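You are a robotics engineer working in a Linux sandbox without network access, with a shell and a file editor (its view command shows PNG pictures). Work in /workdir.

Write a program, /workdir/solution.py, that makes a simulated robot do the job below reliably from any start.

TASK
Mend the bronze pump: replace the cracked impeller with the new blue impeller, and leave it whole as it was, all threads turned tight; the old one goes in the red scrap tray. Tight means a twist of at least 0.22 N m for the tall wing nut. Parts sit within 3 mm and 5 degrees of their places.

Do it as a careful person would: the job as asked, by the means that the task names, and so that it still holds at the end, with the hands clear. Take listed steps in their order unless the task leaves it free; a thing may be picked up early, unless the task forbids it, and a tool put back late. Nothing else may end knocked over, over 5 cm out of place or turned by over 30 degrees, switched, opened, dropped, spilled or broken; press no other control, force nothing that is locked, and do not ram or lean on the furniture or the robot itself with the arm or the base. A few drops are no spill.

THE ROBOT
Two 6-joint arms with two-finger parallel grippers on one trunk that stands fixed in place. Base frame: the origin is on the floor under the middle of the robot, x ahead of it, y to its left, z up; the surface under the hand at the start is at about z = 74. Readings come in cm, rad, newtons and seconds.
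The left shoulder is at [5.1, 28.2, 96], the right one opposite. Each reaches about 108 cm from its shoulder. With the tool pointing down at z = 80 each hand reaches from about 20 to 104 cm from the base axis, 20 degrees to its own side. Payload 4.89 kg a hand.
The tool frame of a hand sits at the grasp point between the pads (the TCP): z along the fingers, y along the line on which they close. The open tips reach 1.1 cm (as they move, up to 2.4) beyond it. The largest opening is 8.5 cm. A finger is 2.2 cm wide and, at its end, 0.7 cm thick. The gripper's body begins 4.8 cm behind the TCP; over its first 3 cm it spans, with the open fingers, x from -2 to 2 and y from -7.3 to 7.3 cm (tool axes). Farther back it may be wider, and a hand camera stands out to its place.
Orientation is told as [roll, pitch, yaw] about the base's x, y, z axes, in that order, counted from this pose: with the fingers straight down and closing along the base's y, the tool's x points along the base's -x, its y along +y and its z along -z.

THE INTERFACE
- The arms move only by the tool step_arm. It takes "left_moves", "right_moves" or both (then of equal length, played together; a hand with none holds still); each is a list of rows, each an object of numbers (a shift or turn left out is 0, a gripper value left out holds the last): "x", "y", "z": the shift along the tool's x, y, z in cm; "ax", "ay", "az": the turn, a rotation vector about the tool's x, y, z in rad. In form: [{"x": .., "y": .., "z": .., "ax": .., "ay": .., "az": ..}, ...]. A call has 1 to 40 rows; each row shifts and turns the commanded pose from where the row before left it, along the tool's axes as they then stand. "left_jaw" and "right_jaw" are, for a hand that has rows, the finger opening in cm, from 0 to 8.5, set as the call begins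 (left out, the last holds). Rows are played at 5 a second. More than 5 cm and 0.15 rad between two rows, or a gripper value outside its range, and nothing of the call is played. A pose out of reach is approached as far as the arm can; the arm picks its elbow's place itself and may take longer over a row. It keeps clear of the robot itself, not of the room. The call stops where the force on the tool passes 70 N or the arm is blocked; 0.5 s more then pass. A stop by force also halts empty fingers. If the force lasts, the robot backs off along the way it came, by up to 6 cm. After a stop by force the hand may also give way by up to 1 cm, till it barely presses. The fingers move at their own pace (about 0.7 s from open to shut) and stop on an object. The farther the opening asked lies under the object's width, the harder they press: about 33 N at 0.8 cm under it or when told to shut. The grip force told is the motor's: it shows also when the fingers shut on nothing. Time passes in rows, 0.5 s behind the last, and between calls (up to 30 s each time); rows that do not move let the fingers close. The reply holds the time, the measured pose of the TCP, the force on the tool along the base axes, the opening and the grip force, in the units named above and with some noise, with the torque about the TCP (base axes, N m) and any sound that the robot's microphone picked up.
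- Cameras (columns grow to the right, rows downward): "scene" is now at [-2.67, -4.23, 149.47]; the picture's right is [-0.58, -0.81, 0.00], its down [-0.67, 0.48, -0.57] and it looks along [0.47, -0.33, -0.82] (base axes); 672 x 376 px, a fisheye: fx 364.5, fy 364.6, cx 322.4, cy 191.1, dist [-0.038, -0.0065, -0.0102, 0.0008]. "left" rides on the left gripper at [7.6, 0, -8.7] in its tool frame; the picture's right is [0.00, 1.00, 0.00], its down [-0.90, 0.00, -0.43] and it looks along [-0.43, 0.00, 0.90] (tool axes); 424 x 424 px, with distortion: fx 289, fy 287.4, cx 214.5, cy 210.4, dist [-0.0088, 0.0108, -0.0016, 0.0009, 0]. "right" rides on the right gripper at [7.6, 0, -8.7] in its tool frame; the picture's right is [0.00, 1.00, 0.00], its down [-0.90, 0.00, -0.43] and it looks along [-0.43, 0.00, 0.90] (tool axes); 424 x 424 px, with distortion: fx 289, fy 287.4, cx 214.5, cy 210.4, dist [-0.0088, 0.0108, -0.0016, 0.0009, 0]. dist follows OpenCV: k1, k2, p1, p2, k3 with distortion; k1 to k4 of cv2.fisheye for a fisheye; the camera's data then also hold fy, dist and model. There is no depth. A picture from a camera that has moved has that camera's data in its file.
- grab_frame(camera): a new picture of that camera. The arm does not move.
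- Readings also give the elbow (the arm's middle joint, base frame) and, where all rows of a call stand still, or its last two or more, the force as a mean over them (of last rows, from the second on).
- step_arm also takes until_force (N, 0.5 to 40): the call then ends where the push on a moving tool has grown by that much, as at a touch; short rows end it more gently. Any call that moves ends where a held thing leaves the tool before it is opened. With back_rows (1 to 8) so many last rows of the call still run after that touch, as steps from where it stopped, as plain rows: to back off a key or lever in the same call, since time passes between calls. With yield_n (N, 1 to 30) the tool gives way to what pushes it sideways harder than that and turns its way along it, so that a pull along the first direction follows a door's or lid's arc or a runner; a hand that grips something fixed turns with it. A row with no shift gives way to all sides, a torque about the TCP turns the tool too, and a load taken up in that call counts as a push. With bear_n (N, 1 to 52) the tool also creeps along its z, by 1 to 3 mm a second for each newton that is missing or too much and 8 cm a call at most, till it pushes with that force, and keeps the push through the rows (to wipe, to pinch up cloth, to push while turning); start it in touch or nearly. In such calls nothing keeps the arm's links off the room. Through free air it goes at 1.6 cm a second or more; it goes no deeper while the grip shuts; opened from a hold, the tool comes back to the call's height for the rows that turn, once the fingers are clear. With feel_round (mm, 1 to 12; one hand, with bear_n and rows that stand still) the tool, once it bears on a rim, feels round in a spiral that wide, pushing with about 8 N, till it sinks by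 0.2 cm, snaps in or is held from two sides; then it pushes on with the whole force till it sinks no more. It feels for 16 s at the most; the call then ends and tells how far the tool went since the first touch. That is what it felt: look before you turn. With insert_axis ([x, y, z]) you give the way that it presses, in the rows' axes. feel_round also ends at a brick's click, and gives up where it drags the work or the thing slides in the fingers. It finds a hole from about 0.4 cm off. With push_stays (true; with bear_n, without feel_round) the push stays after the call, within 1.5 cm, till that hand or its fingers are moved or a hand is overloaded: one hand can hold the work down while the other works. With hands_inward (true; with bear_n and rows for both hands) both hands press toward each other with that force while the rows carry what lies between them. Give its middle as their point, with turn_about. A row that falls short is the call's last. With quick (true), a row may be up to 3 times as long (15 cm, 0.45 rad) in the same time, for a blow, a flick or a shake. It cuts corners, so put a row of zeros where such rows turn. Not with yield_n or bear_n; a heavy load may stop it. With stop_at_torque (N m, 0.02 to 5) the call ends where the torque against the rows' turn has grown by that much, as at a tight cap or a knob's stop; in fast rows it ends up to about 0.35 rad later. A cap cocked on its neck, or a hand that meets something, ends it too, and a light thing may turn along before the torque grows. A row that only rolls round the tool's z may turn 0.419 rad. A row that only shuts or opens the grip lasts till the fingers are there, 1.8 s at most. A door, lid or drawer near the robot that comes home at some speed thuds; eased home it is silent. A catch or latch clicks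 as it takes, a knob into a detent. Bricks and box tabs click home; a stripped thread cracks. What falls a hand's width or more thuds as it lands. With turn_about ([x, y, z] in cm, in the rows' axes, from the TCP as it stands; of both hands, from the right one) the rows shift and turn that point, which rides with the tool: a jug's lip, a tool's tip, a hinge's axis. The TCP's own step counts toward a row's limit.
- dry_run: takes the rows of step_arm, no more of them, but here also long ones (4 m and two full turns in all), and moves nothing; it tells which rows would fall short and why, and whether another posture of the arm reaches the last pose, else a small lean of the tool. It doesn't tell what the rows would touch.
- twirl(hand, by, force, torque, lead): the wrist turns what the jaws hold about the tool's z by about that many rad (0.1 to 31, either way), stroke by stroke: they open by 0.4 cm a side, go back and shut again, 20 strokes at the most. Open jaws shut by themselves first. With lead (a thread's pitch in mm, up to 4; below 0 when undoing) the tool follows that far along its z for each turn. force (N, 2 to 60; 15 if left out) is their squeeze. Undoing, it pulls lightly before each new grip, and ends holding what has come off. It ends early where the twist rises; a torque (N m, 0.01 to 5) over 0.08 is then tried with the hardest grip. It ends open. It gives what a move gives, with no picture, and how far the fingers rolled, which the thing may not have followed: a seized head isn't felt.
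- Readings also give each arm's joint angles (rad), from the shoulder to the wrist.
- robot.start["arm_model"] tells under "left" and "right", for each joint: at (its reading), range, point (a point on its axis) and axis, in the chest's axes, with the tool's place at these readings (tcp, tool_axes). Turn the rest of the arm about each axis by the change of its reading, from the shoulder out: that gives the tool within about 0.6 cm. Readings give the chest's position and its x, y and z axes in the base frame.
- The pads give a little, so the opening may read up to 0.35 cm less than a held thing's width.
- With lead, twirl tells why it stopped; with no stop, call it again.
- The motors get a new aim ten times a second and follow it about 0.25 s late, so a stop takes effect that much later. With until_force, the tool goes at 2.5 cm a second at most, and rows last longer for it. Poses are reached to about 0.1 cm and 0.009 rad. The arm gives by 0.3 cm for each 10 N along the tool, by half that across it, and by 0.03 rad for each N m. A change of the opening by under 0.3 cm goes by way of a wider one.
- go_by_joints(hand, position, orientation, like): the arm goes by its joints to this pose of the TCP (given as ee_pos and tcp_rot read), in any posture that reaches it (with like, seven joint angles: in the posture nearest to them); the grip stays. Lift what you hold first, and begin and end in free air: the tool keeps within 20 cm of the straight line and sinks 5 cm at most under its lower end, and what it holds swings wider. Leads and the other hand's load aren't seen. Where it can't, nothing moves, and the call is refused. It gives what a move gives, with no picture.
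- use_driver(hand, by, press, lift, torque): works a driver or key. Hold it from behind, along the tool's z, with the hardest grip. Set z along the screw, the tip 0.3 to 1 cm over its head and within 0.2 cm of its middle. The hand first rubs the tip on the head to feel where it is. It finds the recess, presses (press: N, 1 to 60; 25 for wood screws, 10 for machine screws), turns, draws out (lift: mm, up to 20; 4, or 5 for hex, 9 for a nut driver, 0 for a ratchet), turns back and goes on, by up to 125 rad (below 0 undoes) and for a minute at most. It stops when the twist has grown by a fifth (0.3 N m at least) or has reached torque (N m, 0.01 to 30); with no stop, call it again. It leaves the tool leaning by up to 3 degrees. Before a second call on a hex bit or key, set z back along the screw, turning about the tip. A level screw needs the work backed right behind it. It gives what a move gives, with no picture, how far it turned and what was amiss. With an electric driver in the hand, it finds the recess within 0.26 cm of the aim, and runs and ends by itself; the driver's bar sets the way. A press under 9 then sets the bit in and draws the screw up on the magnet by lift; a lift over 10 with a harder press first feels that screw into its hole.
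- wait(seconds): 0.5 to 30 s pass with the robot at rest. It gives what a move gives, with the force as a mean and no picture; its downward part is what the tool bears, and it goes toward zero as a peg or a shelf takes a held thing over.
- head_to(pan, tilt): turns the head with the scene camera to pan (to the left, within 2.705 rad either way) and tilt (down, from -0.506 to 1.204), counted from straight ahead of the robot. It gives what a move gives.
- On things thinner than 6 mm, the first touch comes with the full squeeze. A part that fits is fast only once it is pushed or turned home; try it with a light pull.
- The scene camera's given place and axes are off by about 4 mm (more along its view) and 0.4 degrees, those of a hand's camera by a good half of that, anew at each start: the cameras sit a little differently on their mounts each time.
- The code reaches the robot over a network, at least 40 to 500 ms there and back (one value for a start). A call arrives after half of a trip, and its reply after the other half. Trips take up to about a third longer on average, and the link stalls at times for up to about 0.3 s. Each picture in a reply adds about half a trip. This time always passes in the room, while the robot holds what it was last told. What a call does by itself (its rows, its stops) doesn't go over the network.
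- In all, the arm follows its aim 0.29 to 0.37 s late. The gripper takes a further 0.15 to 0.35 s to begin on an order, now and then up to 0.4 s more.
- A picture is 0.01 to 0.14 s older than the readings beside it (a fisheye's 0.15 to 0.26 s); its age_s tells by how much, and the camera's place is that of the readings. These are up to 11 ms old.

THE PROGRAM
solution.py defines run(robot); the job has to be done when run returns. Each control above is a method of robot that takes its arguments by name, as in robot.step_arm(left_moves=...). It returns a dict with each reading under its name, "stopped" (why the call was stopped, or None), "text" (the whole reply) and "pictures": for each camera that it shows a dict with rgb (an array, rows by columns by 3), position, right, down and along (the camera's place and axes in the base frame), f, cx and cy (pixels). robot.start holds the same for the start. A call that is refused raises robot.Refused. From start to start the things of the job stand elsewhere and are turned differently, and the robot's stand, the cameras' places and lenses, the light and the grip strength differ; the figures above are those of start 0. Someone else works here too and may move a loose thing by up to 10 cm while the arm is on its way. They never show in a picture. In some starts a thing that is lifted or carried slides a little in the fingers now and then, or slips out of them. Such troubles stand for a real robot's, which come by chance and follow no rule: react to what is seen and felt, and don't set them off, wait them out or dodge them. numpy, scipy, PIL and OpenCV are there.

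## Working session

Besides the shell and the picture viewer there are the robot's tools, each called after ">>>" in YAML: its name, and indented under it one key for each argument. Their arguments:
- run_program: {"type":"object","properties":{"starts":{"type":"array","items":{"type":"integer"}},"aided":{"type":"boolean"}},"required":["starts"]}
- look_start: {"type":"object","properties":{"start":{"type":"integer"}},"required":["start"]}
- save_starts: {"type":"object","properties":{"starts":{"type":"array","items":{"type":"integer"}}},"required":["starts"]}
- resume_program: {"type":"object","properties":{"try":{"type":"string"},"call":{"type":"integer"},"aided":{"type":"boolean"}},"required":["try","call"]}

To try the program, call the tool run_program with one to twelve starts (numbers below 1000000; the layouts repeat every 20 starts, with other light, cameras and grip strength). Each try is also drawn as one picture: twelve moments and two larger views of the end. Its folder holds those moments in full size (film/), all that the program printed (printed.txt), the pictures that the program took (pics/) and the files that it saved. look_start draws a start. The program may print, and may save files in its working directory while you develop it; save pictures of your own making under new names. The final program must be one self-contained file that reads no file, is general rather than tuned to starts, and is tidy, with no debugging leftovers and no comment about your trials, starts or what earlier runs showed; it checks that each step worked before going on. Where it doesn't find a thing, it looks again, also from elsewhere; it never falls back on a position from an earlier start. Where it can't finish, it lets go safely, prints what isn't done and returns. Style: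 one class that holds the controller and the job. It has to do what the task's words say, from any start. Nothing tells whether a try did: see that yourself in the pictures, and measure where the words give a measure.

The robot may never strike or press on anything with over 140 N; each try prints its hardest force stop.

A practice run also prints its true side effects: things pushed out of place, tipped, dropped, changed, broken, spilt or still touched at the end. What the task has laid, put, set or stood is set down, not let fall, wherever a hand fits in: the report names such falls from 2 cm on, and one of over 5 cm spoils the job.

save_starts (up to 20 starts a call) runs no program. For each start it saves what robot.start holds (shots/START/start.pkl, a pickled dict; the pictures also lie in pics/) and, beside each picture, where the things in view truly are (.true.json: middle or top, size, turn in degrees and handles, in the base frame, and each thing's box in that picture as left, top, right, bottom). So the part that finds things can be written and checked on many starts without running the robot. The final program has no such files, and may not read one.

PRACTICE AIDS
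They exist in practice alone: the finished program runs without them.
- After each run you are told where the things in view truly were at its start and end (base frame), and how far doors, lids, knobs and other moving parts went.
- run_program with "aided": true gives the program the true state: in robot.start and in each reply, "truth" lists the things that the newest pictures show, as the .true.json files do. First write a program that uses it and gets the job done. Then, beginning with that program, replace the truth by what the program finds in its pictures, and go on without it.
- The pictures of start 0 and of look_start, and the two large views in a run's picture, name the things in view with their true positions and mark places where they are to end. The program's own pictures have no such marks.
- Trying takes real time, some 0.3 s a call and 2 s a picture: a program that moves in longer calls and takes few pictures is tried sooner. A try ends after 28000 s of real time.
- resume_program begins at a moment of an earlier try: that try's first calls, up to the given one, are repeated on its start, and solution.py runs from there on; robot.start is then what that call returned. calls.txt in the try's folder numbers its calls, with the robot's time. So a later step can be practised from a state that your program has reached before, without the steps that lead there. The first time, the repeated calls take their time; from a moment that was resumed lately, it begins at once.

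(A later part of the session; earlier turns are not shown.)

View /workdir/pics/m1.png

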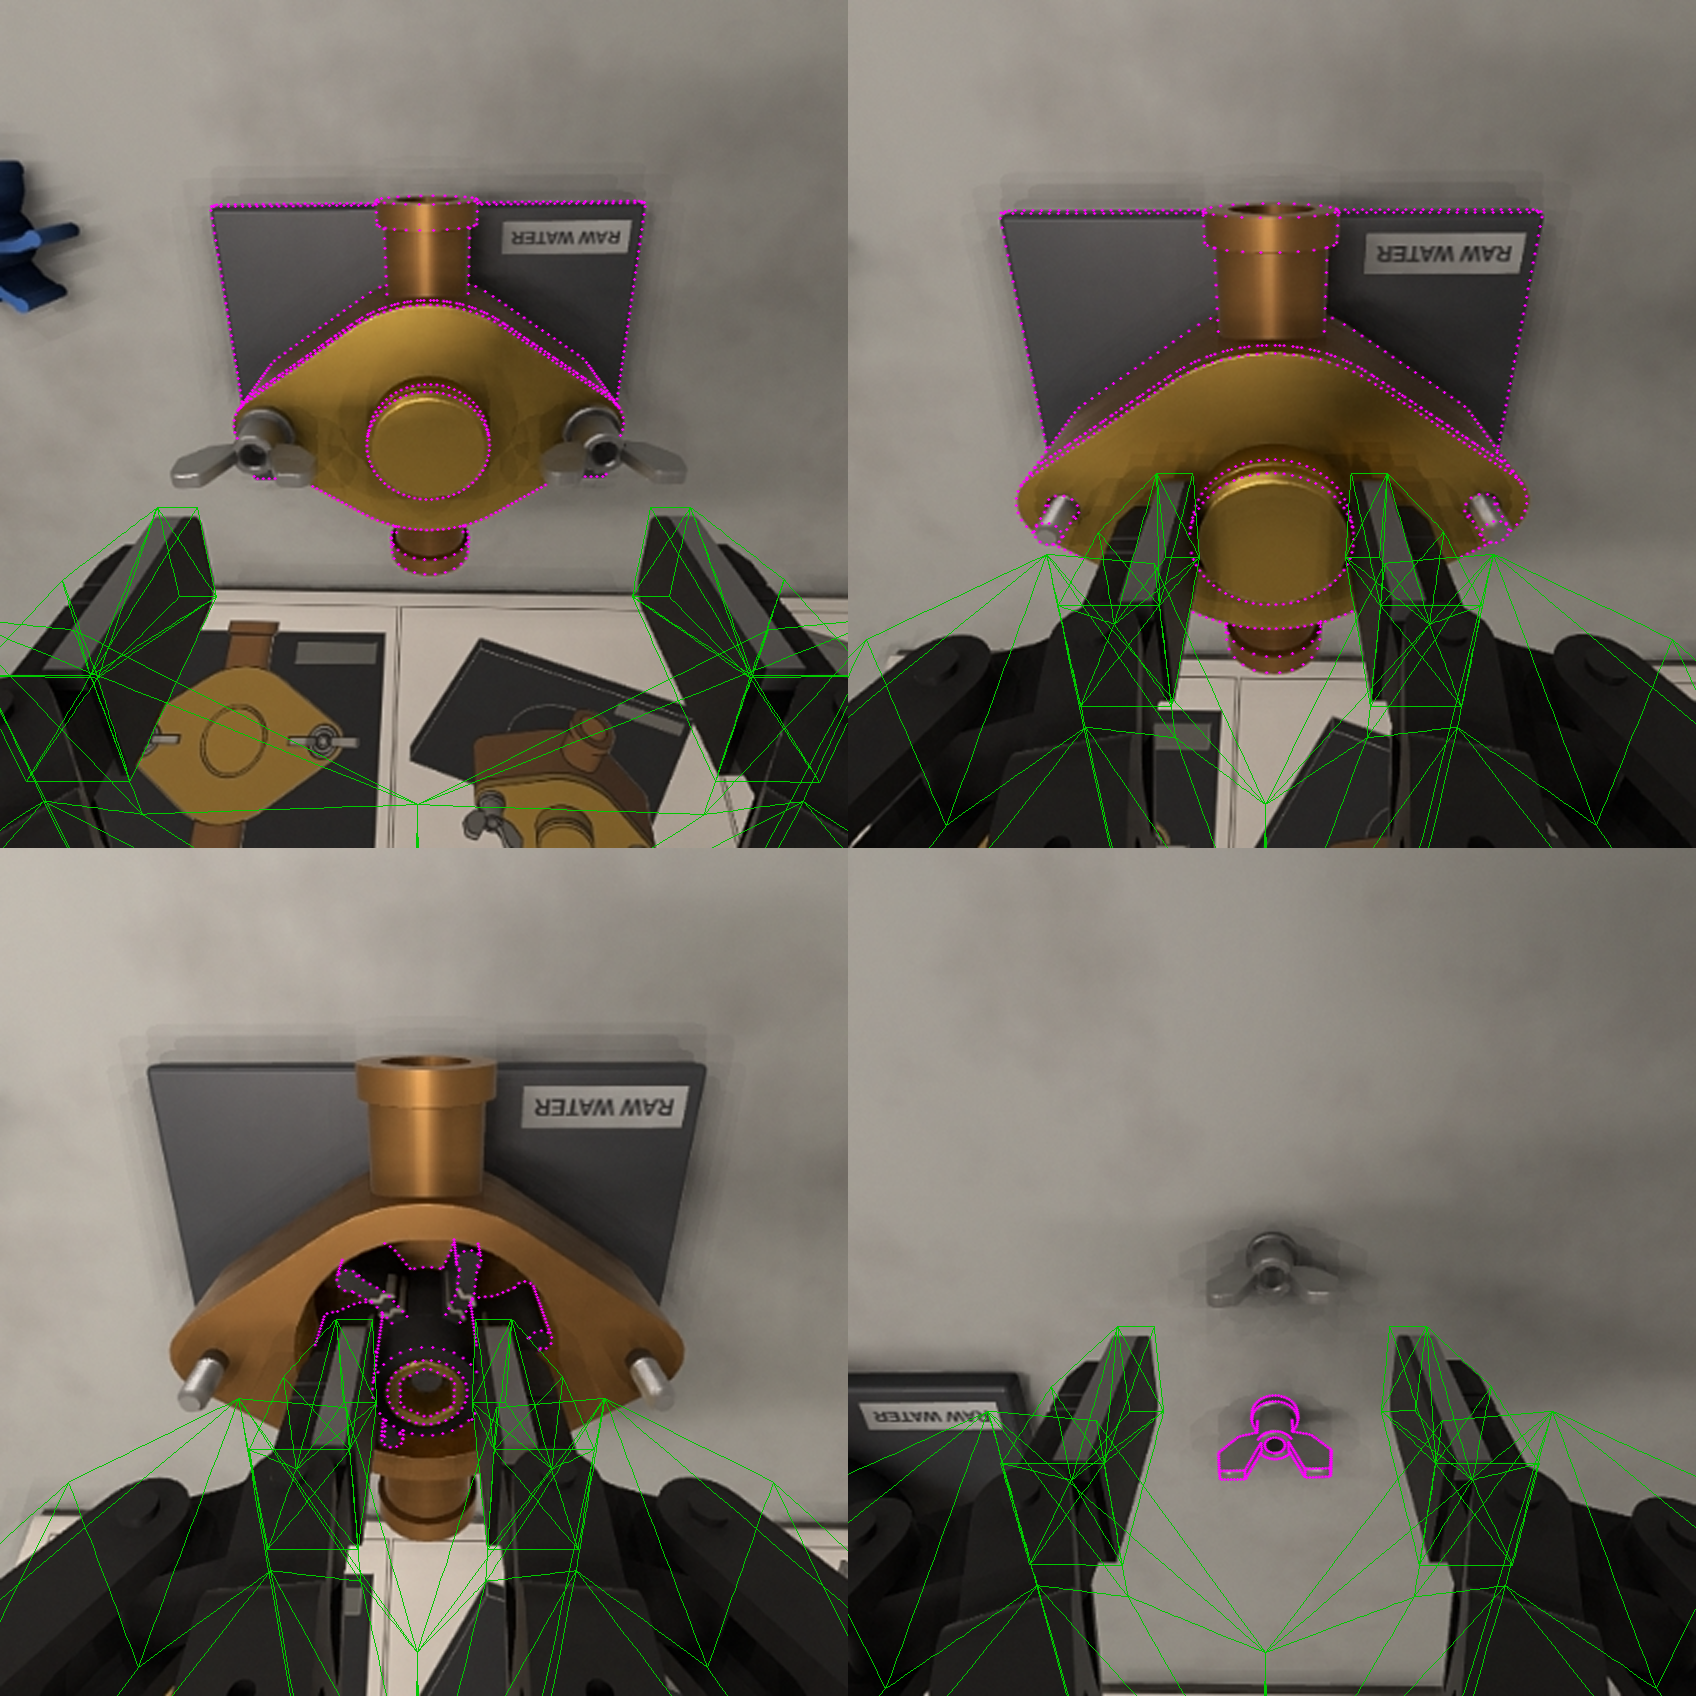

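```bash
cd /workdir && cat mk.sh && wc -l src/*.py dev/dbg.py && cat src/a_geom.py src/b_see.py
```

```text
#!/bin/sh
cd /workdir
if [ "$1" = final ]; then cat src/[a-z]_*.py > solution.py; else cat src/[a-y]_*.py dev/dbg.py $@ > solution.py; fi
python3 -c "import solution" && wc -l solution.py
  207 src/a_geom.py
  277 src/b_see.py
  116 src/c_move.py
  110 src/d_find.py
  128 src/e_handle.py
  192 src/f_job.py
    4 src/z_run.py
   63 dev/dbg.py
 1097 total
"""Mend the bronze pump: swap its cracked impeller for the new one and close it up tight.

Things are found by fitting the edges of simple solid models to the pictures.
Lengths are in cm and angles in rad. A "frame" is a 4 x 4 matrix; a "pose" of the
hand is [x, y, z, roll, pitch, yaw], as the robot reads it.
"""
from functools import partial
from types import SimpleNamespace

import cv2
import numpy as np
from numpy.linalg import inv, norm
from scipy.optimize import least_squares
from scipy.spatial import ConvexHull
from scipy.spatial.transform import Rotation

PI = np.pi
HANDS = ("left", "right")
FINGERS_DOWN = np.diag([-1.0, 1.0, -1.0])
UP, STILL = np.array([0, 0, 1.0, 0, 0, 0]), np.zeros(6)
X, Y, Z, ROLL, PITCH, YAW = range(6)
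ON_LEVEL, UPRIGHT, FREE = (X, Y, YAW), (X, Y, Z, YAW), tuple(range(6))

TABLE_HEIGHT = 74.0     # the first guess; it is measured along with the hand camera's mount
SAFE_HEIGHT = 30.0      # of the TCP over the table: above all that stands there
REACH = 88.0            # from an arm's first axis, with the fingers down
SWING = PI / 2          # a stroke on a nut rolls the hand from this yaw to its opposite
CAMERA_PLACE, CAMERA_ALONG = np.array([7.6, 0, -8.7]), np.array([-0.435, 0, 0.9])
SURE = 0.33             # the least quality of a fit that is trusted

STUD_OFFSET, STUD_TOP, SHAFT_TOP = 4.6, 8.1, 7.25
IMPELLER_SEAT, COVER_SEAT, NUT_SEAT = 4.2, 6.6, 7.1
TRAY_FLOOR = 0.4
THREAD_PITCH = 0.1
TIGHT, TIGHTEN_TO = 0.22, 0.36      # N m


def frame(position=(0, 0, 0), turn=(0, 0, 0)):
    result = np.eye(4)
    result[:3, :3] = Rotation.from_rotvec(turn).as_matrix()
    result[:3, 3] = position
    return result


def carry(by, points):
    return points @ by[:3, :3].T + by[:3, 3]


def hand_frame(pose):
    result = frame(pose[:3])
    result[:3, :3] = Rotation.from_euler("xyz", pose[3:]).as_matrix() @ FINGERS_DOWN
    return result


def hand_pose(of):
    return np.r_[of[:3, 3], Rotation.from_matrix(of[:3, :3] @ FINGERS_DOWN).as_euler("xyz")]


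def nudged(of, step, pivot=(0, 0, 0)):
    """A frame shifted by step[:3] and turned by step[3:] about its own point `pivot`."""
    point = carry(of, np.asarray(pivot, float))
    return frame(point + step[:3], step[3:]) @ frame(-point) @ of


def yaw_of(of):
    return np.arctan2(of[1, 0], of[0, 0])


def tilt_of(of):
    return np.arccos(np.clip(of[2, 2], -1, 1))


def wrap(angle, period):
    return (angle + period / 2) % period - period / 2


def ring(radius, z, x=0.0, y=0.0, sides=32, phase=0.0):
    angles = phase + np.arange(sides) * 2 * PI / sides
    return np.column_stack([x + radius * np.cos(angles), y + radius * np.sin(angles), np.full(sides, z)])


def prism(outline, bottom, top):
    return np.array([[*point[:2], z] for point in outline for z in (bottom, top)], float)


def cylinder(radius, bottom, top, x=0.0, y=0.0, sides=32):
    return prism(ring(radius, 0, x, y, sides), bottom, top)


def rectangle(half_x, half_y, corner=0.0):
    quarters = zip((1, -1, -1, 1), (1, 1, -1, -1), range(0, 16, 4))
    return np.vstack([ring(corner, 0, a * (half_x - corner), b * (half_y - corner), 16, k * PI / 8)[:5 if corner else 1]
                      for a, b, k in quarters])


def faces_of(solid):
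    return np.unique(ConvexHull(solid).equations.round(5), axis=0)


def distance_to(solids, points):
    """How far points lie outside convex solids, given by their faces (negative inside)."""
    return np.min([(points @ faces[:, :-1].T + faces[:, -1]).max(-1) for faces in solids], axis=0)


def hidden_by(solids, points, eye):
    hidden = np.zeros(len(points), bool)
    for faces in solids:
        slope = (eye - points) @ faces[:, :3].T
        slope[slope == 0] = 1e-9
        cross = -(points @ faces[:, :3].T + faces[:, 3] + 0.02) / slope
        hidden |= np.where(slope < 0, cross, 0).max(1).clip(0) < np.where(slope > 0, cross, 1).min(1)
    return hidden


def model(solids, marks=(), spacing=0.15):
    """A union of convex solids, with closed lines marked on top faces.

    Each row of `edges` holds a point, the edge's direction there and the normals of its two faces.
    """
    def sampled(a, b, *normals):
        count = max(1, round(norm(b - a) / spacing))
        return np.array([np.r_[a + (b - a) * (i + 0.5) / count, (b - a) / norm(b - a), normals[0], normals[1]]
                         for i in range(count)])

    faces = [faces_of(solid) for solid in solids]
    edges = []
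    for index, solid in enumerate(solids):
        hull = ConvexHull(solid)
        normals = hull.equations[:, :3]
        own = np.vstack([sampled(*solid[np.delete(hull.simplices[i], k)], normals[i], normals[j])
                         for i, others in enumerate(hull.neighbors) for k, j in enumerate(others)
                         if j > i and normals[i] @ normals[j] < 0.9999])
        others = faces[:index] + faces[index + 1:]
        for a, b in ((6, 9), (9, 6)) if others else ():
            own = own[distance_to(others, own[:, :3] + 0.06 * own[:, a:a + 3] - 0.03 * own[:, b:b + 3]) > 0]
        edges.append(own)
    edges += [sampled(a, b, (0, 0, 1), (0, 0, 1)) for line in marks for a, b in zip(line, np.roll(line, 1, 0))]
    edges, corners = np.vstack(edges), np.vstack(solids)
    bend = (edges[:, 6:9] * edges[:, 9:12]).sum(1)
    middle = (corners.min(0) + corners.max(0)) / 2
    return SimpleNamespace(faces=faces, edges=edges, crisp=(bend < 0.7) | (bend > 0.9999), middle=middle,
                           corners=corners[ConvexHull(corners).vertices], radius=norm(corners - middle, axis=1).max())


def flange_outline():
    return np.vstack([ring(3.6, 0, sides=64), ring(1.0, 0, STUD_OFFSET), ring(1.0, 0, -STUD_OFFSET)])


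def pump_model():
    outline = flange_outline()
    below = [prism(rectangle(7.5, 5.5), 0, 0.8), cylinder(2.9, 0.8, 3.4, sides=16)]
    pipes = [cylinder(radius, side * start, side * end, sides=24)[:, [0, 2, 1]] + [0, 0, 5.0]
             for radius, start, end in ((1.2, 3.0, 5.37), (1.4, 5.37, 6.0)) for side in (1, -1)]
    studs = [cylinder(0.29, COVER_SEAT, 8.0, x, sides=12) for x in (STUD_OFFSET, -STUD_OFFSET)]
    pump = model(below + pipes + studs + [prism(outline, 3.4, COVER_SEAT)], [ring(2.86, COVER_SEAT, sides=64)], 0.25)
    rim = [(3.6 * np.cos(a), 3.6 * np.sin(a)) for a in np.radians([56, 73, 90])]
    walls = [[(2.86, 0), (5.6, 0), (5.2, 0.8), (2.55, 2.6), (2.55, 1.6)], [(2.55, 1.6), (2.55, 2.6), rim[0], (1.4, 2.65)],
             [(1.4, 2.65), *rim, (0, 2.9)]]
    hollow = [prism(wall, IMPELLER_SEAT, COVER_SEAT) * [a, b, 1] for wall in walls for a in (1, -1) for b in (1, -1)]
    hollow += [prism(outline, 3.4, IMPELLER_SEAT), cylinder(0.5, IMPELLER_SEAT, SHAFT_TOP, sides=8)]
    pump.faces[-1:] = [faces_of(solid) for solid in hollow]
    return pump


def cover_model():
    return model([prism(flange_outline(), 0, 0.5), cylinder(1.4, 0.5, 1.2), cylinder(1.65, 1.2, 1.72)],
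                 [ring(0.37, 0.5, x, sides=12) for x in (STUD_OFFSET, -STUD_OFFSET)])


def nut_model():
    outline = [(0.5, 1.12), (1.19, 1.32), (1.79, 2.04), (1.7, 2.82), (0.92, 2.83), (0.44, 1.62)]
    wing = prism(outline, -0.18, 0.18)[:, [0, 2, 1]]
    return model([cylinder(0.8, 0, 0.32, sides=24), cylinder(0.6, 0.32, 1.58, sides=24), wing, wing * [-1, 1, 1]],
                 [ring(0.34, 1.58, sides=12)], spacing=0.1)


def impeller_model():
    vane = [prism([(0.9, -0.18), (1.8, -0.08), (1.71, 0.28), (0.9, 0.18)], 0, 2.35),
            prism([(1.8, -0.08), (2.53, 0.28), (2.37, 0.6), (1.71, 0.28)], 0, 2.35),
            cylinder(0.26, 0, 2.35, 2.44, 0.44, sides=10)]
    vanes = [carry(frame(turn=(0, 0, k * PI / 3)), solid) for k in range(6) for solid in vane]
    return model([cylinder(1.1, 0, 3.6)] + vanes, [ring(0.8, 3.6), ring(0.62, 3.6, sides=6, phase=PI / 2)])


def tray_model():
    walls = [prism(rectangle(0.15, 5.6) + [side * 5.35, 0, 0], 0, 3.2) for side in (1, -1)]
    walls += [prism(rectangle(4.6, 0.15) + [0, side * 6.35, 0], 0, 3.2) for side in (1, -1)]
    outline = rectangle(5.5, 6.5, corner=1.0)
    tray = model([prism(outline, 0, 3.2)], spacing=0.3)
    tray.faces = [faces_of(solid) for solid in walls + [prism(outline, 0, TRAY_FLOOR)]]
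    return tray


def finger_reach(opening):
    """How far the finger tips reach beyond the TCP."""
    return np.interp(opening, (2.0, 2.8, 3.6, 5.0, 7.0, 8.5), (2.41, 2.37, 2.28, 2.09, 1.62, 1.07))


def hand_solids(opening):
    """Fingers, their links, the gripper's body and the camera, in the tool's axes."""
    tip, pad = finger_reach(opening), opening / 2
    finger = [(pad, tip), (pad + 0.75, tip), (pad + 1.4, tip - 2.0), (pad + 1.5, tip - 3.8), (pad, tip - 3.8)]
    link = [(pad, tip - 3.8), (pad + 1.6, tip - 3.6), (pad + 3.2, tip - 5.2), (pad / 2 + 5.2, -7.8), (0, -7.8),
            (0, -4.8)]
    side = [prism(finger, -1.1, 1.1)[:, [2, 0, 1]], prism(link, -1.9, 1.9)[:, [2, 0, 1]]]
    body = [cylinder(4.6, -22, -7.8, sides=8), prism(rectangle(2.2, 2.4) + [7.6, 0, 0], -12, -7.4)]
    return side + [solid * [1, -1, 1] for solid in side] + body


class PumpMender:
    """The arm's controller, the eyes and the job."""

    def __init__(self, robot):
        self.robot = robot
        self.state = robot.start
        self.table = TABLE_HEIGHT
        self.hand = None
        self.mounts = {}            # for each hand camera that has been calibrated: where it truly sits
        self.held = None            # the part in the fingers
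        self.hold = None            # its frame in the tool's axes
        self.overview = None
        impeller, nut = impeller_model(), nut_model()
        hub = dict(height=4.9, width=2.15, open=3.6, shut=0.5, round=True)
        wings = dict(height=3.9, width=3.55, open=4.8, shut=2.7, round=False)
        knob = dict(height=3.05, width=3.27, open=4.6, shut=1.8, round=True)
        self.pump = self.thing("pump", pump_model(), "brass", PI)
        self.tray = self.thing("scrap tray", tray_model(), "red", PI)
        self.cover = self.thing("cover", cover_model(), "brass", PI, knob, (0, 0, COVER_SEAT), (PI,))
        self.old, self.new = (self.thing(name, impeller, colour, PI / 3, hub, (0, 0, IMPELLER_SEAT), (PI / 2, 2.5, PI))
                              for name, colour in (("old impeller", "black"), ("new impeller", "blue")))
        self.nuts = [self.thing(name, nut, None, PI, wings, (x, 0, NUT_SEAT), (1.8,))
                     for name, x in (("first wing nut", STUD_OFFSET), ("second wing nut", -STUD_OFFSET))]
        self.parts = [self.cover, self.old, self.new] + self.nuts
        self.things = [self.pump, self.tray] + self.parts
        for part in self.parts:
            part.fitted = part is not self.new

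    @staticmethod
    def thing(name, shape, colour, period, grip=None, seat=(0, 0, 0), lying=()):
        """`period`: the turn after which it looks the same; `lying`: tilts at which it can rest when fallen.

        `frame` is where it is believed to be; a `fitted` part sits at `seat` in the pump's frame.
        """
        return SimpleNamespace(name=name, shape=shape, colour=colour, period=period, lying=lying, seat=frame(seat),
                               grip=grip and SimpleNamespace(**grip), frame=None, fitted=False)

    def base(self, hand):
        """Where an arm's first axis stands."""
        return np.add(self.robot.start["arm_model"][hand]["point"][0][:2], self.robot.start["chest position"][:2])

    def stretch(self, points, hand=None):
        """How far an arm has to reach out to these points."""
        return norm(points[..., :2] - self.base(hand or self.hand), axis=-1)

    # ---------------------------------------------------------------- seeing

    def view_of(self, picture, camera):
        """A picture made ready for fitting."""
        left, _, right = np.linalg.svd(np.column_stack([picture[axis] for axis in ("right", "down", "along")]))
        told = frame(picture["position"])
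        told[:3, :3] = left @ right
        rgb = np.asarray(picture["rgb"], np.float32)
        view = SimpleNamespace(lens=picture, told=told, frame=told @ self.mounts.get(camera, np.eye(4)), fields={},
                               size=np.array(rgb.shape[1::-1]), log=cv2.GaussianBlur(np.log(rgb + 20), (0, 0), 0.8),
                               tool=np.eye(4), fingers=[])
        if camera != "scene":
            view.tool = hand_frame(self.pose())
            view.fingers = [faces_of(solid) for solid in hand_solids(self.opening())[:4]]
        grey = rgb[(rgb.min(2) > 0.65 * rgb.max(2)) & (rgb.min(2) > 50)]
        white = np.median(grey, axis=0) if len(grey) else np.full(3, 128.0)
        red, green, blue = cv2.split(cv2.GaussianBlur(rgb / white.astype(np.float32), (0, 0), 0.8))
        view.colours = {"blue": (blue > 1.5 * red + 0.03) & (blue > 1.15 * green),
                        "red": (red > 1.6 * green + 0.05) & (red > 1.5 * blue) & (green < 1.5 * blue + 0.05),
                        "brass": (red > 1.5 * blue + 0.05) & (green > 1.3 * blue) & (red > green),
                        "black": np.maximum(red, blue) < 0.42}
        return view

    def look(self, camera=None):
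        camera = camera or self.hand
        return self.view_of(self.robot.grab_frame(camera=camera)["pictures"][camera], camera)

    @staticmethod
    def pixels(view, points):
        """Where points, given in the camera's axes, show in the picture."""
        lens, k = view.lens, view.lens["dist"]
        depth = np.maximum(points[..., 2], 1e-3)
        x, y = points[..., 0] / depth, points[..., 1] / depth
        square = x * x + y * y + 1e-12
        if lens["model"] == "fisheye":
            angle = np.arctan(np.sqrt(square))
            scale = angle * np.polyval([*k[3::-1], 1], angle * angle) / np.sqrt(square)
            x, y = x * scale, y * scale
        else:
            square = np.minimum(square, 2)
            scale = 1 + square * (k[0] + square * (k[1] + square * k[4])) + 2 * (k[2] * y + k[3] * x)
            x, y = x * scale + k[3] * square, y * scale + k[2] * square
        return np.stack([lens["f"] * x + lens["cx"], lens["fy"] * y + lens["cy"]], -1)

    def frame_of(self, thing):
        if thing is self.held:
            return hand_frame(self.pose()) @ self.hold
        if thing.fitted:
            return None if self.pump.frame is None else self.pump.frame @ thing.seat
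        return thing.frame

    def edges_seen(self, view, thing, at, limit=2000):
        """The edges that a thing shows when at this frame: points and directions, and what share of them is in view."""
        riders = [part for part in self.parts if part.fitted and thing is self.pump]
        eye, shown, total = view.frame[:3, 3], [], 0
        for piece, offset in [(thing, np.eye(4))] + [(part, part.seat) for part in riders if part is self.cover]:
            edges = piece.shape.edges
            sight = carry(inv(at @ offset), eye) - edges[:, :3]
            one, two = (sight * edges[:, 6:9]).sum(1) > 0, (sight * edges[:, 9:12]).sum(1) > 0
            edges = edges[(one != two) | (one & piece.shape.crisp)]
            shown.append(np.hstack([carry(offset, edges[:, :3]), edges[:, 3:6] @ offset[:3, :3].T]))
        edges = np.vstack(shown)
        edges = edges[np.unique(np.linspace(0, len(edges) - 1, limit).astype(int))]
        for piece, offset in [(thing, np.eye(4))] + [(part, part.seat) for part in riders]:
            if piece is thing or piece not in (self.old, self.new) or not self.cover.fitted:
                own = carry(inv(offset), edges[:, :3])
                edges = edges[~hidden_by(piece.shape.faces, own, carry(inv(at @ offset), eye))]
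        total, points = len(edges), carry(at, edges[:, :3])
        where = self.pixels(view, carry(inv(view.frame), points))
        open_to_view = ((where > 4) & (where < view.size - 5)).all(1)
        open_to_view &= ~hidden_by(view.fingers, carry(inv(view.tool), points), carry(inv(view.tool), eye))
        for other in self.things:
            there = self.frame_of(other)
            if there is None or other is thing or any(other is part for part in riders):
                continue
            sight = (points - eye) / norm(points - eye, axis=1, keepdims=True)
            near = norm(np.cross(sight, carry(there, other.shape.middle) - eye), axis=1) < other.shape.radius
            if near.any():
                open_to_view[near] &= ~hidden_by(other.shape.faces, carry(inv(there), points[near]),
                                                 carry(inv(there), eye))
        edges = edges[open_to_view]
        return edges[:, :3], edges[:, 3:], len(edges) / max(total, 1)

    def edge_pixels(self, view, at, points, directions):
        """Where edge points show in the picture, and the edges' unit directions there."""
        to_camera = inv(view.frame) @ at
        where = self.pixels(view, carry(to_camera, points))
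        along = self.pixels(view, carry(to_camera, points + 0.02 * directions)) - where
        return where, along / (norm(along, axis=1, keepdims=True) + 1e-9)

    @staticmethod
    def edge_field(view, blur):
        """For each pixel a complex number: its size tells how plain an edge is there, its angle twice the edge's."""
        if blur not in view.fields:
            image = cv2.GaussianBlur(view.log, (0, 0), 0.3 * blur) if blur > 2 else view.log
            across, down = (cv2.Sobel(image, cv2.CV_32F, *order, scale=1 / 8) for order in ((1, 0), (0, 1)))
            xx, yy, xy = (across * across).sum(2), (down * down).sum(2), (across * down).sum(2)
            field = np.dstack([yy - xx, -2 * xy]) / (xx + yy + 0.03 ** 2)[..., None]
            field = cv2.GaussianBlur(field, (0, 0), 0.45 * blur) if blur > 1 else field
            view.fields[blur] = np.pad(field[..., 0] + 1j * field[..., 1], 1)
        return view.fields[blur]

    def agreement(self, view, where, along, blur=1):
        """How well the picture's edges bear out the given ones, from -1 to 1."""
        column, row = (np.clip(where[..., i] + 1.5, 0, view.size[i] + 1).astype(int) for i in (0, 1))
        return (self.edge_field(view, blur)[row, column] @ (along[:, 0] - 1j * along[:, 1]) ** 2).real / len(along)

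    def scan(self, view, thing, starts, spread):
        """The best match among the frames `starts`, each shifted over a level grid: (score, frame)."""
        pixel = norm(carry(starts[0], thing.shape.middle) - view.frame[:3, 3]) / view.lens["f"]
        step = max(thing.shape.radius / 16, 1.2 * pixel)
        line = step * np.arange(-round(spread / step), round(spread / step) + 1)
        shifts = np.array([(x, y, 0) for x in line for y in line])
        best = (-1, starts[0])
        for at in starts:
            points, directions, share = self.edges_seen(view, thing, at, limit=260)
            if len(points) < 20:
                continue
            _, along = self.edge_pixels(view, at, points, directions)
            moved = carry(inv(view.frame) @ at, points) + (shifts @ view.frame[:3, :3])[:, None]
            scores = self.agreement(view, self.pixels(view, moved.astype(np.float32)), along, round(step / pixel))
            score = scores.max() * min(1, share / 0.7)
            if score > best[0]:
                best = (score, frame(shifts[scores.argmax()]) @ at)
        return best

    def matches(self, view, thing, at, span):
        """For a thing's edge points, the nearest picture edge within `span` pixels: (points, pixels, normals, weights)."""
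        points, directions, _ = self.edges_seen(view, thing, at)
        if len(points) == 0:
            return points, np.zeros((0, 2)), np.zeros((0, 2)), np.zeros(0)
        where, along = self.edge_pixels(view, at, points, directions)
        across = along[:, ::-1] * [-1, 1]
        offsets = np.arange(-span - 1, span + 1.01, 0.5)
        probes = where[:, None] + offsets[:, None] * across[:, None]
        profile = sum(cv2.remap(view.log, (probes + side * along[:, None]).astype(np.float32), None, cv2.INTER_CUBIC,
                                borderMode=cv2.BORDER_REPLICATE) for side in (-1, 0, 1)) / 3
        slope = norm(profile[:, 2:] - profile[:, :-2], axis=2)
        before, here, after, offsets = slope[:, :-2], slope[:, 1:-1], slope[:, 2:], offsets[2:-2]
        merit = ((here > before) & (here >= after)) * np.sqrt(np.minimum(here, 0.4)) * np.exp(-(offsets / span) ** 2)
        peak = np.arange(len(points)), merit.argmax(1)
        before, here, after = before[peak], here[peak], after[peak]
        offset = offsets[peak[1]] + 0.25 * (before - after) / np.minimum(before - 2 * here + after, -1e-6)
        good = (merit[peak] > 0) & (here > 0.03)
        return points[good], (where + offset[:, None] * across)[good], across[good], np.minimum(here / 0.12, 1)[good]

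    def refine(self, views, thing, at, freedom, spans=(5, 3, 2, 2), mount=None):
        """Fits a thing's frame, within the given freedom, to the views. Given a camera's mount, fits that too."""
        freedom, camera_freedom = list(freedom), 0 if mount is None else 6
        for span in spans:
            found = [self.matches(view, thing, at, span) for view in views]

            def moved(steps):
                step = np.zeros(6)
                step[freedom] = steps[:len(freedom)]
                step[3:] /= thing.shape.radius
                correction = np.eye(4) if mount is None else frame(steps[-6:-3], steps[-3:] / 30)
                return nudged(at, step, thing.shape.middle), correction

            def misses(steps):
                there, correction = moved(steps)
                return np.concatenate([0.5 * steps] + [
                    ((self.pixels(view, carry(inv(view.frame @ correction) @ there, points)) - where) * across).sum(1)
                    * weight for view, (points, where, across, weight) in zip(views, found)])

            fit = least_squares(misses, np.zeros(len(freedom) + camera_freedom), loss="cauchy", f_scale=span / 4,
                                max_nfev=12)
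            at, correction = moved(fit.x)
            if mount is not None:
                mount[:] = mount @ correction
                for view in views:
                    view.frame = view.told @ mount
        return at

    def quality(self, view, thing, at, enough=0.35):
        """How sure it is that the view shows the thing at this frame, from 0 to 1; `enough` of it must be in view."""
        points, directions, share = self.edges_seen(view, thing, at)
        if len(points) < 20:
            return 0.0
        where, along = self.edge_pixels(view, at, points, directions)
        score = self.agreement(view, where, along) * min(1, share / enough)
        if thing.colour:
            inside = cv2.fillConvexPoly(np.zeros(view.size[::-1], np.uint8), cv2.convexHull(where.astype(np.int32)), 1)
            score *= min(1, view.colours[thing.colour][inside > 0].mean() / 0.15)
        return score

    def resting(self, thing, x, y, level, tilts=(0,)):
        """The frames that a thing can take on a level surface, with its middle over (x, y)."""
        frames = []
        for tilt in tilts:
            period = thing.period if tilt % PI == 0 else 2 * PI
            for yaw in np.arange(0, period - 0.01, PI / 24):
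                at = frame(turn=(0, 0, yaw)) @ frame(turn=(tilt, 0, 0))
                middle = carry(at, thing.shape.middle)
                frames.append(frame((x - middle[0], y - middle[1], level - carry(at, thing.shape.corners)[:, 2].min())) @ at)
        return frames

    def likely_spots(self, view, thing, level, spacing):
        """Places on a level, best first, where the view shows a patch of the thing's size and colour."""
        line = np.arange(-120, 120, spacing)
        grid = np.stack(np.meshgrid(line[line > 20], line, level + thing.shape.middle[2]), -1).reshape(-1, 3)
        grid = grid[np.minimum(*(self.stretch(grid, hand) for hand in HANDS)) < REACH + 8]
        seen = carry(inv(view.frame), grid)
        where = self.pixels(view, seen)
        keep = (seen[:, 2] > 0.4 * norm(seen, axis=1)) & ((where > 0) & (where < view.size)).all(1)
        grid, where, radii = grid[keep], where[keep], thing.shape.radius * view.lens["f"] / norm(seen[keep], axis=1)
        mask = view.colours[thing.colour] if thing.colour else np.abs(self.edge_field(view, 1))[1:-1, 1:-1]
        sums = cv2.integral(mask.astype(np.float64))

        def within(scale):
            low, high = (np.clip(where + side * scale * radii[:, None], 0, view.size).astype(int) for side in (-1, 1))
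            return (sums[high[:, 1], high[:, 0]] - sums[low[:, 1], high[:, 0]] - sums[high[:, 1], low[:, 0]]
                    + sums[low[:, 1], low[:, 0]]) / (2 * radii) ** 2

        merit = 3 * within(0.4) + within(0.7) - (within(1.5) - within(1.0))
        spots = []
        for index in np.argsort(-merit)[:(merit > 0.02).sum()]:
            if all(norm(grid[index, :2] - spot) > thing.shape.radius for spot in spots):
                spots.append(grid[index, :2])
        return spots

    def search(self, view, thing, tilts=(0,), level=None, tries=8):
        """Frames at which the view may show the thing, best first: [(quality, frame)]."""
        level = self.table if level is None else level
        found = []
        for spot in self.likely_spots(view, thing, level, thing.shape.radius / 4)[:tries]:
            _, at = self.scan(view, thing, self.resting(thing, *spot, level, tilts), 1 + thing.shape.radius / 3)
            at = self.refine([view], thing, at, ON_LEVEL)
            found.append((self.quality(view, thing, at, enough=0.8), at))
        return sorted(found, key=lambda entry: -entry[0])
```

```bash
cd /workdir && cat src/c_move.py src/d_find.py
```

```text
    # ---------------------------------------------------------------- moving

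    def read(self, name):
        return np.array(self.state[f"{self.hand}_{name}"], float)

    def pose(self):
        return np.r_[self.read("ee_pos"), self.read("tcp_rot")]

    def opening(self):
        return float(np.clip(self.read("grip_width"), 0, 8.5))

    def play(self, rows, jaw=None, **options):
        """Plays rows of [shift, turn] in the tool's axes. Gives the reason if they were stopped."""
        if jaw is not None:
            options[f"{self.hand}_jaw"] = float(jaw)
        moves = [dict(zip(("x", "y", "z", "ax", "ay", "az"), map(float, row))) for row in rows]
        for first in range(0, len(moves), 40):
            self.state = self.robot.step_arm(**{f"{self.hand}_moves": moves[first:first + 40]}, **options)
            stopped, part = self.state["stopped"], self.held
            if part and ("left the tool" in (stopped or "") or self.opening() < part.grip.width - 0.6):
                part.frame, self.held = self.frame_of(part), None
                raise RuntimeError(f"the {part.name} slipped out of the fingers")
            if stopped:
                return stopped
        return None

    def rows_to(self, *goals, pace=2.8, eased=True):
        """Rows from the measured pose through the goals, `pace` cm long on average."""
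        poses = [self.pose()]
        for goal in goals:
            start, change = poses[-1], goal - poses[-1]
            count = int(max(norm(change[:3]) / pace, np.abs(change[3:]).sum() / 0.09)) + 1
            shares = np.arange(1, count + 1) / count
            poses += [start + change * share for share in ((1 - np.cos(PI * shares)) / 2 if eased else shares)]
        steps = [inv(hand_frame(a)) @ hand_frame(b) for a, b in zip(poses, poses[1:])]
        return [np.r_[step[:3, 3], Rotation.from_matrix(step[:3, :3]).as_rotvec()] for step in steps]

    def move(self, *goals, jaw=None, pace=2.8):
        """Through free air."""
        stopped = self.play(self.rows_to(*goals, pace=pace) + [STILL], jaw)
        miss = np.abs(self.pose() - goals[-1])
        if stopped or miss[:3].max() > 0.8 or miss[3:].max() > 0.05:
            raise RuntimeError(f"the hand didn't get to {goals[-1].round(1)}: {stopped or 'it fell short'}")

    def settle(self, goal):
        """Takes out what a move has left over."""
        for _ in range(2):
            miss = np.abs(self.pose() - goal)
            if miss[:3].max() > 0.03 or miss[3:].max() > 0.005:
                self.move(goal, pace=0.5)

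    def feel_to(self, goal, force=3.0, pace=0.12):
        """Goes straight toward a pose till the push has grown by `force`. Tells whether it touched."""
        return self.play(self.rows_to(goal, pace=pace, eased=False) + [STILL], until_force=force) is not None

    def set_jaw(self, opening):
        self.play([STILL] * 4, opening)

    def gap(self, pose, opening, but=None):
        """How near the hand at this pose, with what it holds, comes to the table and the known things."""
        tool, solids = hand_frame(pose), hand_solids(opening)
        faces, points = [faces_of(solid) for solid in solids], np.vstack(solids)
        own = [(faces, points, tool)]
        if self.held:
            own.append((self.held.shape.faces, self.held.shape.edges[::15, :3], tool @ self.hold))
        least = min(carry(at, points)[:, 2].min() for _, points, at in own) - self.table
        for thing in self.things:
            there = self.frame_of(thing)
            if there is None or thing is self.held or thing is but or norm(there[:2, 3] - pose[:2]) > 28:
                continue
            for faces, points, at in own:
                least = min(least, distance_to(thing.shape.faces, carry(inv(there) @ at, points)).min(),
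                            distance_to(faces, carry(inv(at) @ there, thing.shape.edges[::7, :3])).min())
        return least

    def travel(self, goal, jaw=None):
        """Up, across and down to a pose, no higher than it takes to clear the things on the way."""
        start, opening = self.pose(), max(self.opening(), jaw or 0)
        if self.stretch(goal) > REACH + 2:
            raise RuntimeError(f"{goal[:3].round(1)} is out of the {self.hand} arm's reach")
        height = max(start[Z], goal[Z])
        margin = min(1.0, self.gap(goal, opening) - 0.1) if goal[Z] >= start[Z] - 0.5 else 1.0
        steps = 2 + int(norm(goal[:2] - start[:2]) / 1.5 + np.abs(goal - start)[3:].sum() / 0.25)
        for pose in np.linspace(start, goal, steps):
            while height < self.table + SAFE_HEIGHT and self.gap(pose + UP * (height - pose[Z]), opening) < margin:
                height += 0.5
        corners = [end + UP * (height - end[Z]) for end in (start, goal) if height - end[Z] > 0.3]
        self.move(*corners, goal, jaw=jaw)

    def viewpoint(self, point, distance, yaw=0.0, pitch=0.0):
        """The hand's pose, within reach, that has a point in the middle of its picture."""
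        pose = np.array([0, 0, 0, 0, pitch, yaw])
        pose[:3] = point - carry(hand_frame(pose), CAMERA_PLACE + distance * CAMERA_ALONG)
        base = self.base(self.hand)
        pose[:2] = base + (pose[:2] - base) * min(1, (REACH - 0.3 * max(0, pose[Z] - 90)) / self.stretch(pose))
        return pose

    def withdraw(self):
        """Takes the hand up and aside, clear of the work."""
        high = np.r_[self.pose()[:2], max(self.pose()[Z], self.table + SAFE_HEIGHT), 0, 0, 0]
        base = self.base(self.hand)
        high[:2] = base + (high[:2] - base) * min(1, (REACH - 5) / self.stretch(high))
        self.move(high, np.r_[base + [42, np.sign(base[1]) * -4], high[2:]])

    def use(self, hand):
        """Lets this hand work; the other one keeps out of its way."""
        if hand != self.hand:
            self.hand = HANDS[hand == "left"]
            self.withdraw()
            self.hand = hand

    def hand_for(self, *points):
        """The hand to reach all these points with: the one at work if it can, else the one that has it easier."""
        need = {hand: max(self.stretch(point, hand) for point in points) for hand in HANDS}
        return self.hand if self.hand and need[self.hand] < REACH else min(HANDS, key=need.get)

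    # ---------------------------------------------------------------- finding

    def believe(self, thing, at):
        if thing is self.held:
            self.hold = inv(hand_frame(self.pose())) @ at
        elif thing.fitted:
            thing.seat = inv(self.pump.frame) @ at
        else:
            thing.frame = at

    def track(self, view, thing, spread=1.5, freedom=ON_LEVEL):
        """Measures a thing anew near where it is believed to be. Tells whether it is there."""
        at = self.frame_of(thing)
        if spread:
            turns = np.arange(-thing.period / 2, thing.period / 2, PI / 24) if thing.grip else (-0.1, 0, 0.1)
            _, at = self.scan(view, thing, [nudged(at, [0, 0, 0, 0, 0, turn], thing.shape.middle) for turn in turns],
                              spread)
        at = self.refine([view], thing, at, freedom)
        there = self.quality(view, thing, at) > SURE
        if there:
            self.believe(thing, at)
        return there

    def middle_of(self, thing):
        return carry(self.frame_of(thing), thing.shape.middle)

    def spot(self, thing):
        """A first, rough place for a thing, from the scene camera; the head looks round if need be."""
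        best = (0.0, None)
        for pan, tilt in ((None, None), (0.0, 0.9), (0.6, 0.9), (-0.6, 0.9)):
            if pan is not None:
                self.state = self.robot.head_to(pan=pan, tilt=tilt)
                self.state = self.robot.wait(seconds=0.5)
            if pan is not None or self.overview is None:
                self.overview = self.look("scene")
            best = max([best] + self.search(self.overview, thing), key=lambda entry: entry[0])
            if best[0] > (0.3 if thing.grip else 0.58):
                break
        thing.frame = best[1]
        return thing.frame is not None

    def outlooks(self, near):
        """Hand poses to look for a lost thing from: close by first, then from above all round."""
        height = np.r_[near[:2], self.table + 2]
        for yaw in (0.0, 1.3, -1.3):
            yield self.viewpoint(height, 30, yaw)
        for shift in ((0, 0), (-18, 0), (0, 20), (0, -20), (-18, 20), (-18, -20), (14, 12), (14, -12)):
            yield self.viewpoint(height + [*shift, 0], 41)

    def inspect(self, thing):
        """Brings the camera over where a thing is believed to be and measures it. Tells whether it is there."""
        for _ in range(3):
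            believed = self.middle_of(thing)
            self.travel(self.viewpoint(believed, 18 if thing.grip else 26), jaw=thing.grip.open if thing.grip else 8.5)
            view = self.look()
            if thing.fitted and not self.track(view, self.pump):
                return False
            if not self.track(view, thing):
                return False
            if norm(self.middle_of(thing) - believed) < 1:
                break
        return True

    def locate(self, thing):
        """Finds a thing: where it was, or else by looking round for it."""
        if thing.fitted:
            if not self.inspect(thing):
                self.locate(self.pump)
                if not self.inspect(thing):
                    raise RuntimeError(f"the {thing.name} can't be made out on the pump")
            return
        if thing.frame is None and not self.spot(thing):
            raise RuntimeError(f"the {thing.name} is nowhere to be seen")
        last = thing.frame
        if self.inspect(thing):
            return
        for outlook in self.outlooks(last[:3, 3]):
            thing.frame = None
            self.travel(outlook, jaw=8.5)
            for quality, at in self.search(self.look(), thing, (0,) + thing.lying)[:2]:
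                thing.frame = at
                if quality > 0.8 * SURE and self.inspect(thing):
                    return
        thing.frame = last
        raise RuntimeError(f"the {thing.name} is not found")

    def calibrate(self):
        """Measures where the hand's camera truly sits, and the table's height, from several views of the pump."""
        self.mounts.pop(self.hand, None)
        self.move(self.pose() + UP * max(0.1, self.table + SAFE_HEIGHT - self.pose()[Z]))
        self.travel(self.viewpoint(self.middle_of(self.pump), 40), jaw=8.5)
        found = self.search(self.look(), self.pump)
        if not found or found[0][0] < 0.45:
            self.pump.frame = self.overview = None
            raise RuntimeError("the pump is not where it seemed to be")
        at, mount, views = found[0][1], np.eye(4), []
        self.pump.frame = at
        for distance, yaw, pitch in ((27, 0, 0), (22, 1.3, -0.2), (21, 0, -0.5), (22, -1.3, -0.2), (20, 0, 0.1)):
            self.travel(self.viewpoint(carry(at, np.array([0, 0, 5.0])), distance, yaw, pitch))
            views.append(self.look())
            views[-1].frame = views[-1].told @ mount
            at = self.refine(views, self.pump, at, ON_LEVEL, (9, 5, 3), mount)
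        self.pump.frame = self.refine(views, self.pump, at, UPRIGHT, (3, 2, 2), mount)
        if min(self.quality(view, self.pump, self.pump.frame) for view in views) < 0.45:
            raise RuntimeError("the views of the pump don't agree")
        self.mounts[self.hand], self.table = mount, self.pump.frame[2, 3]
        for thing in self.things:
            if thing.frame is not None and len(self.mounts) == 1:
                thing.frame[2, 3] = self.table
```

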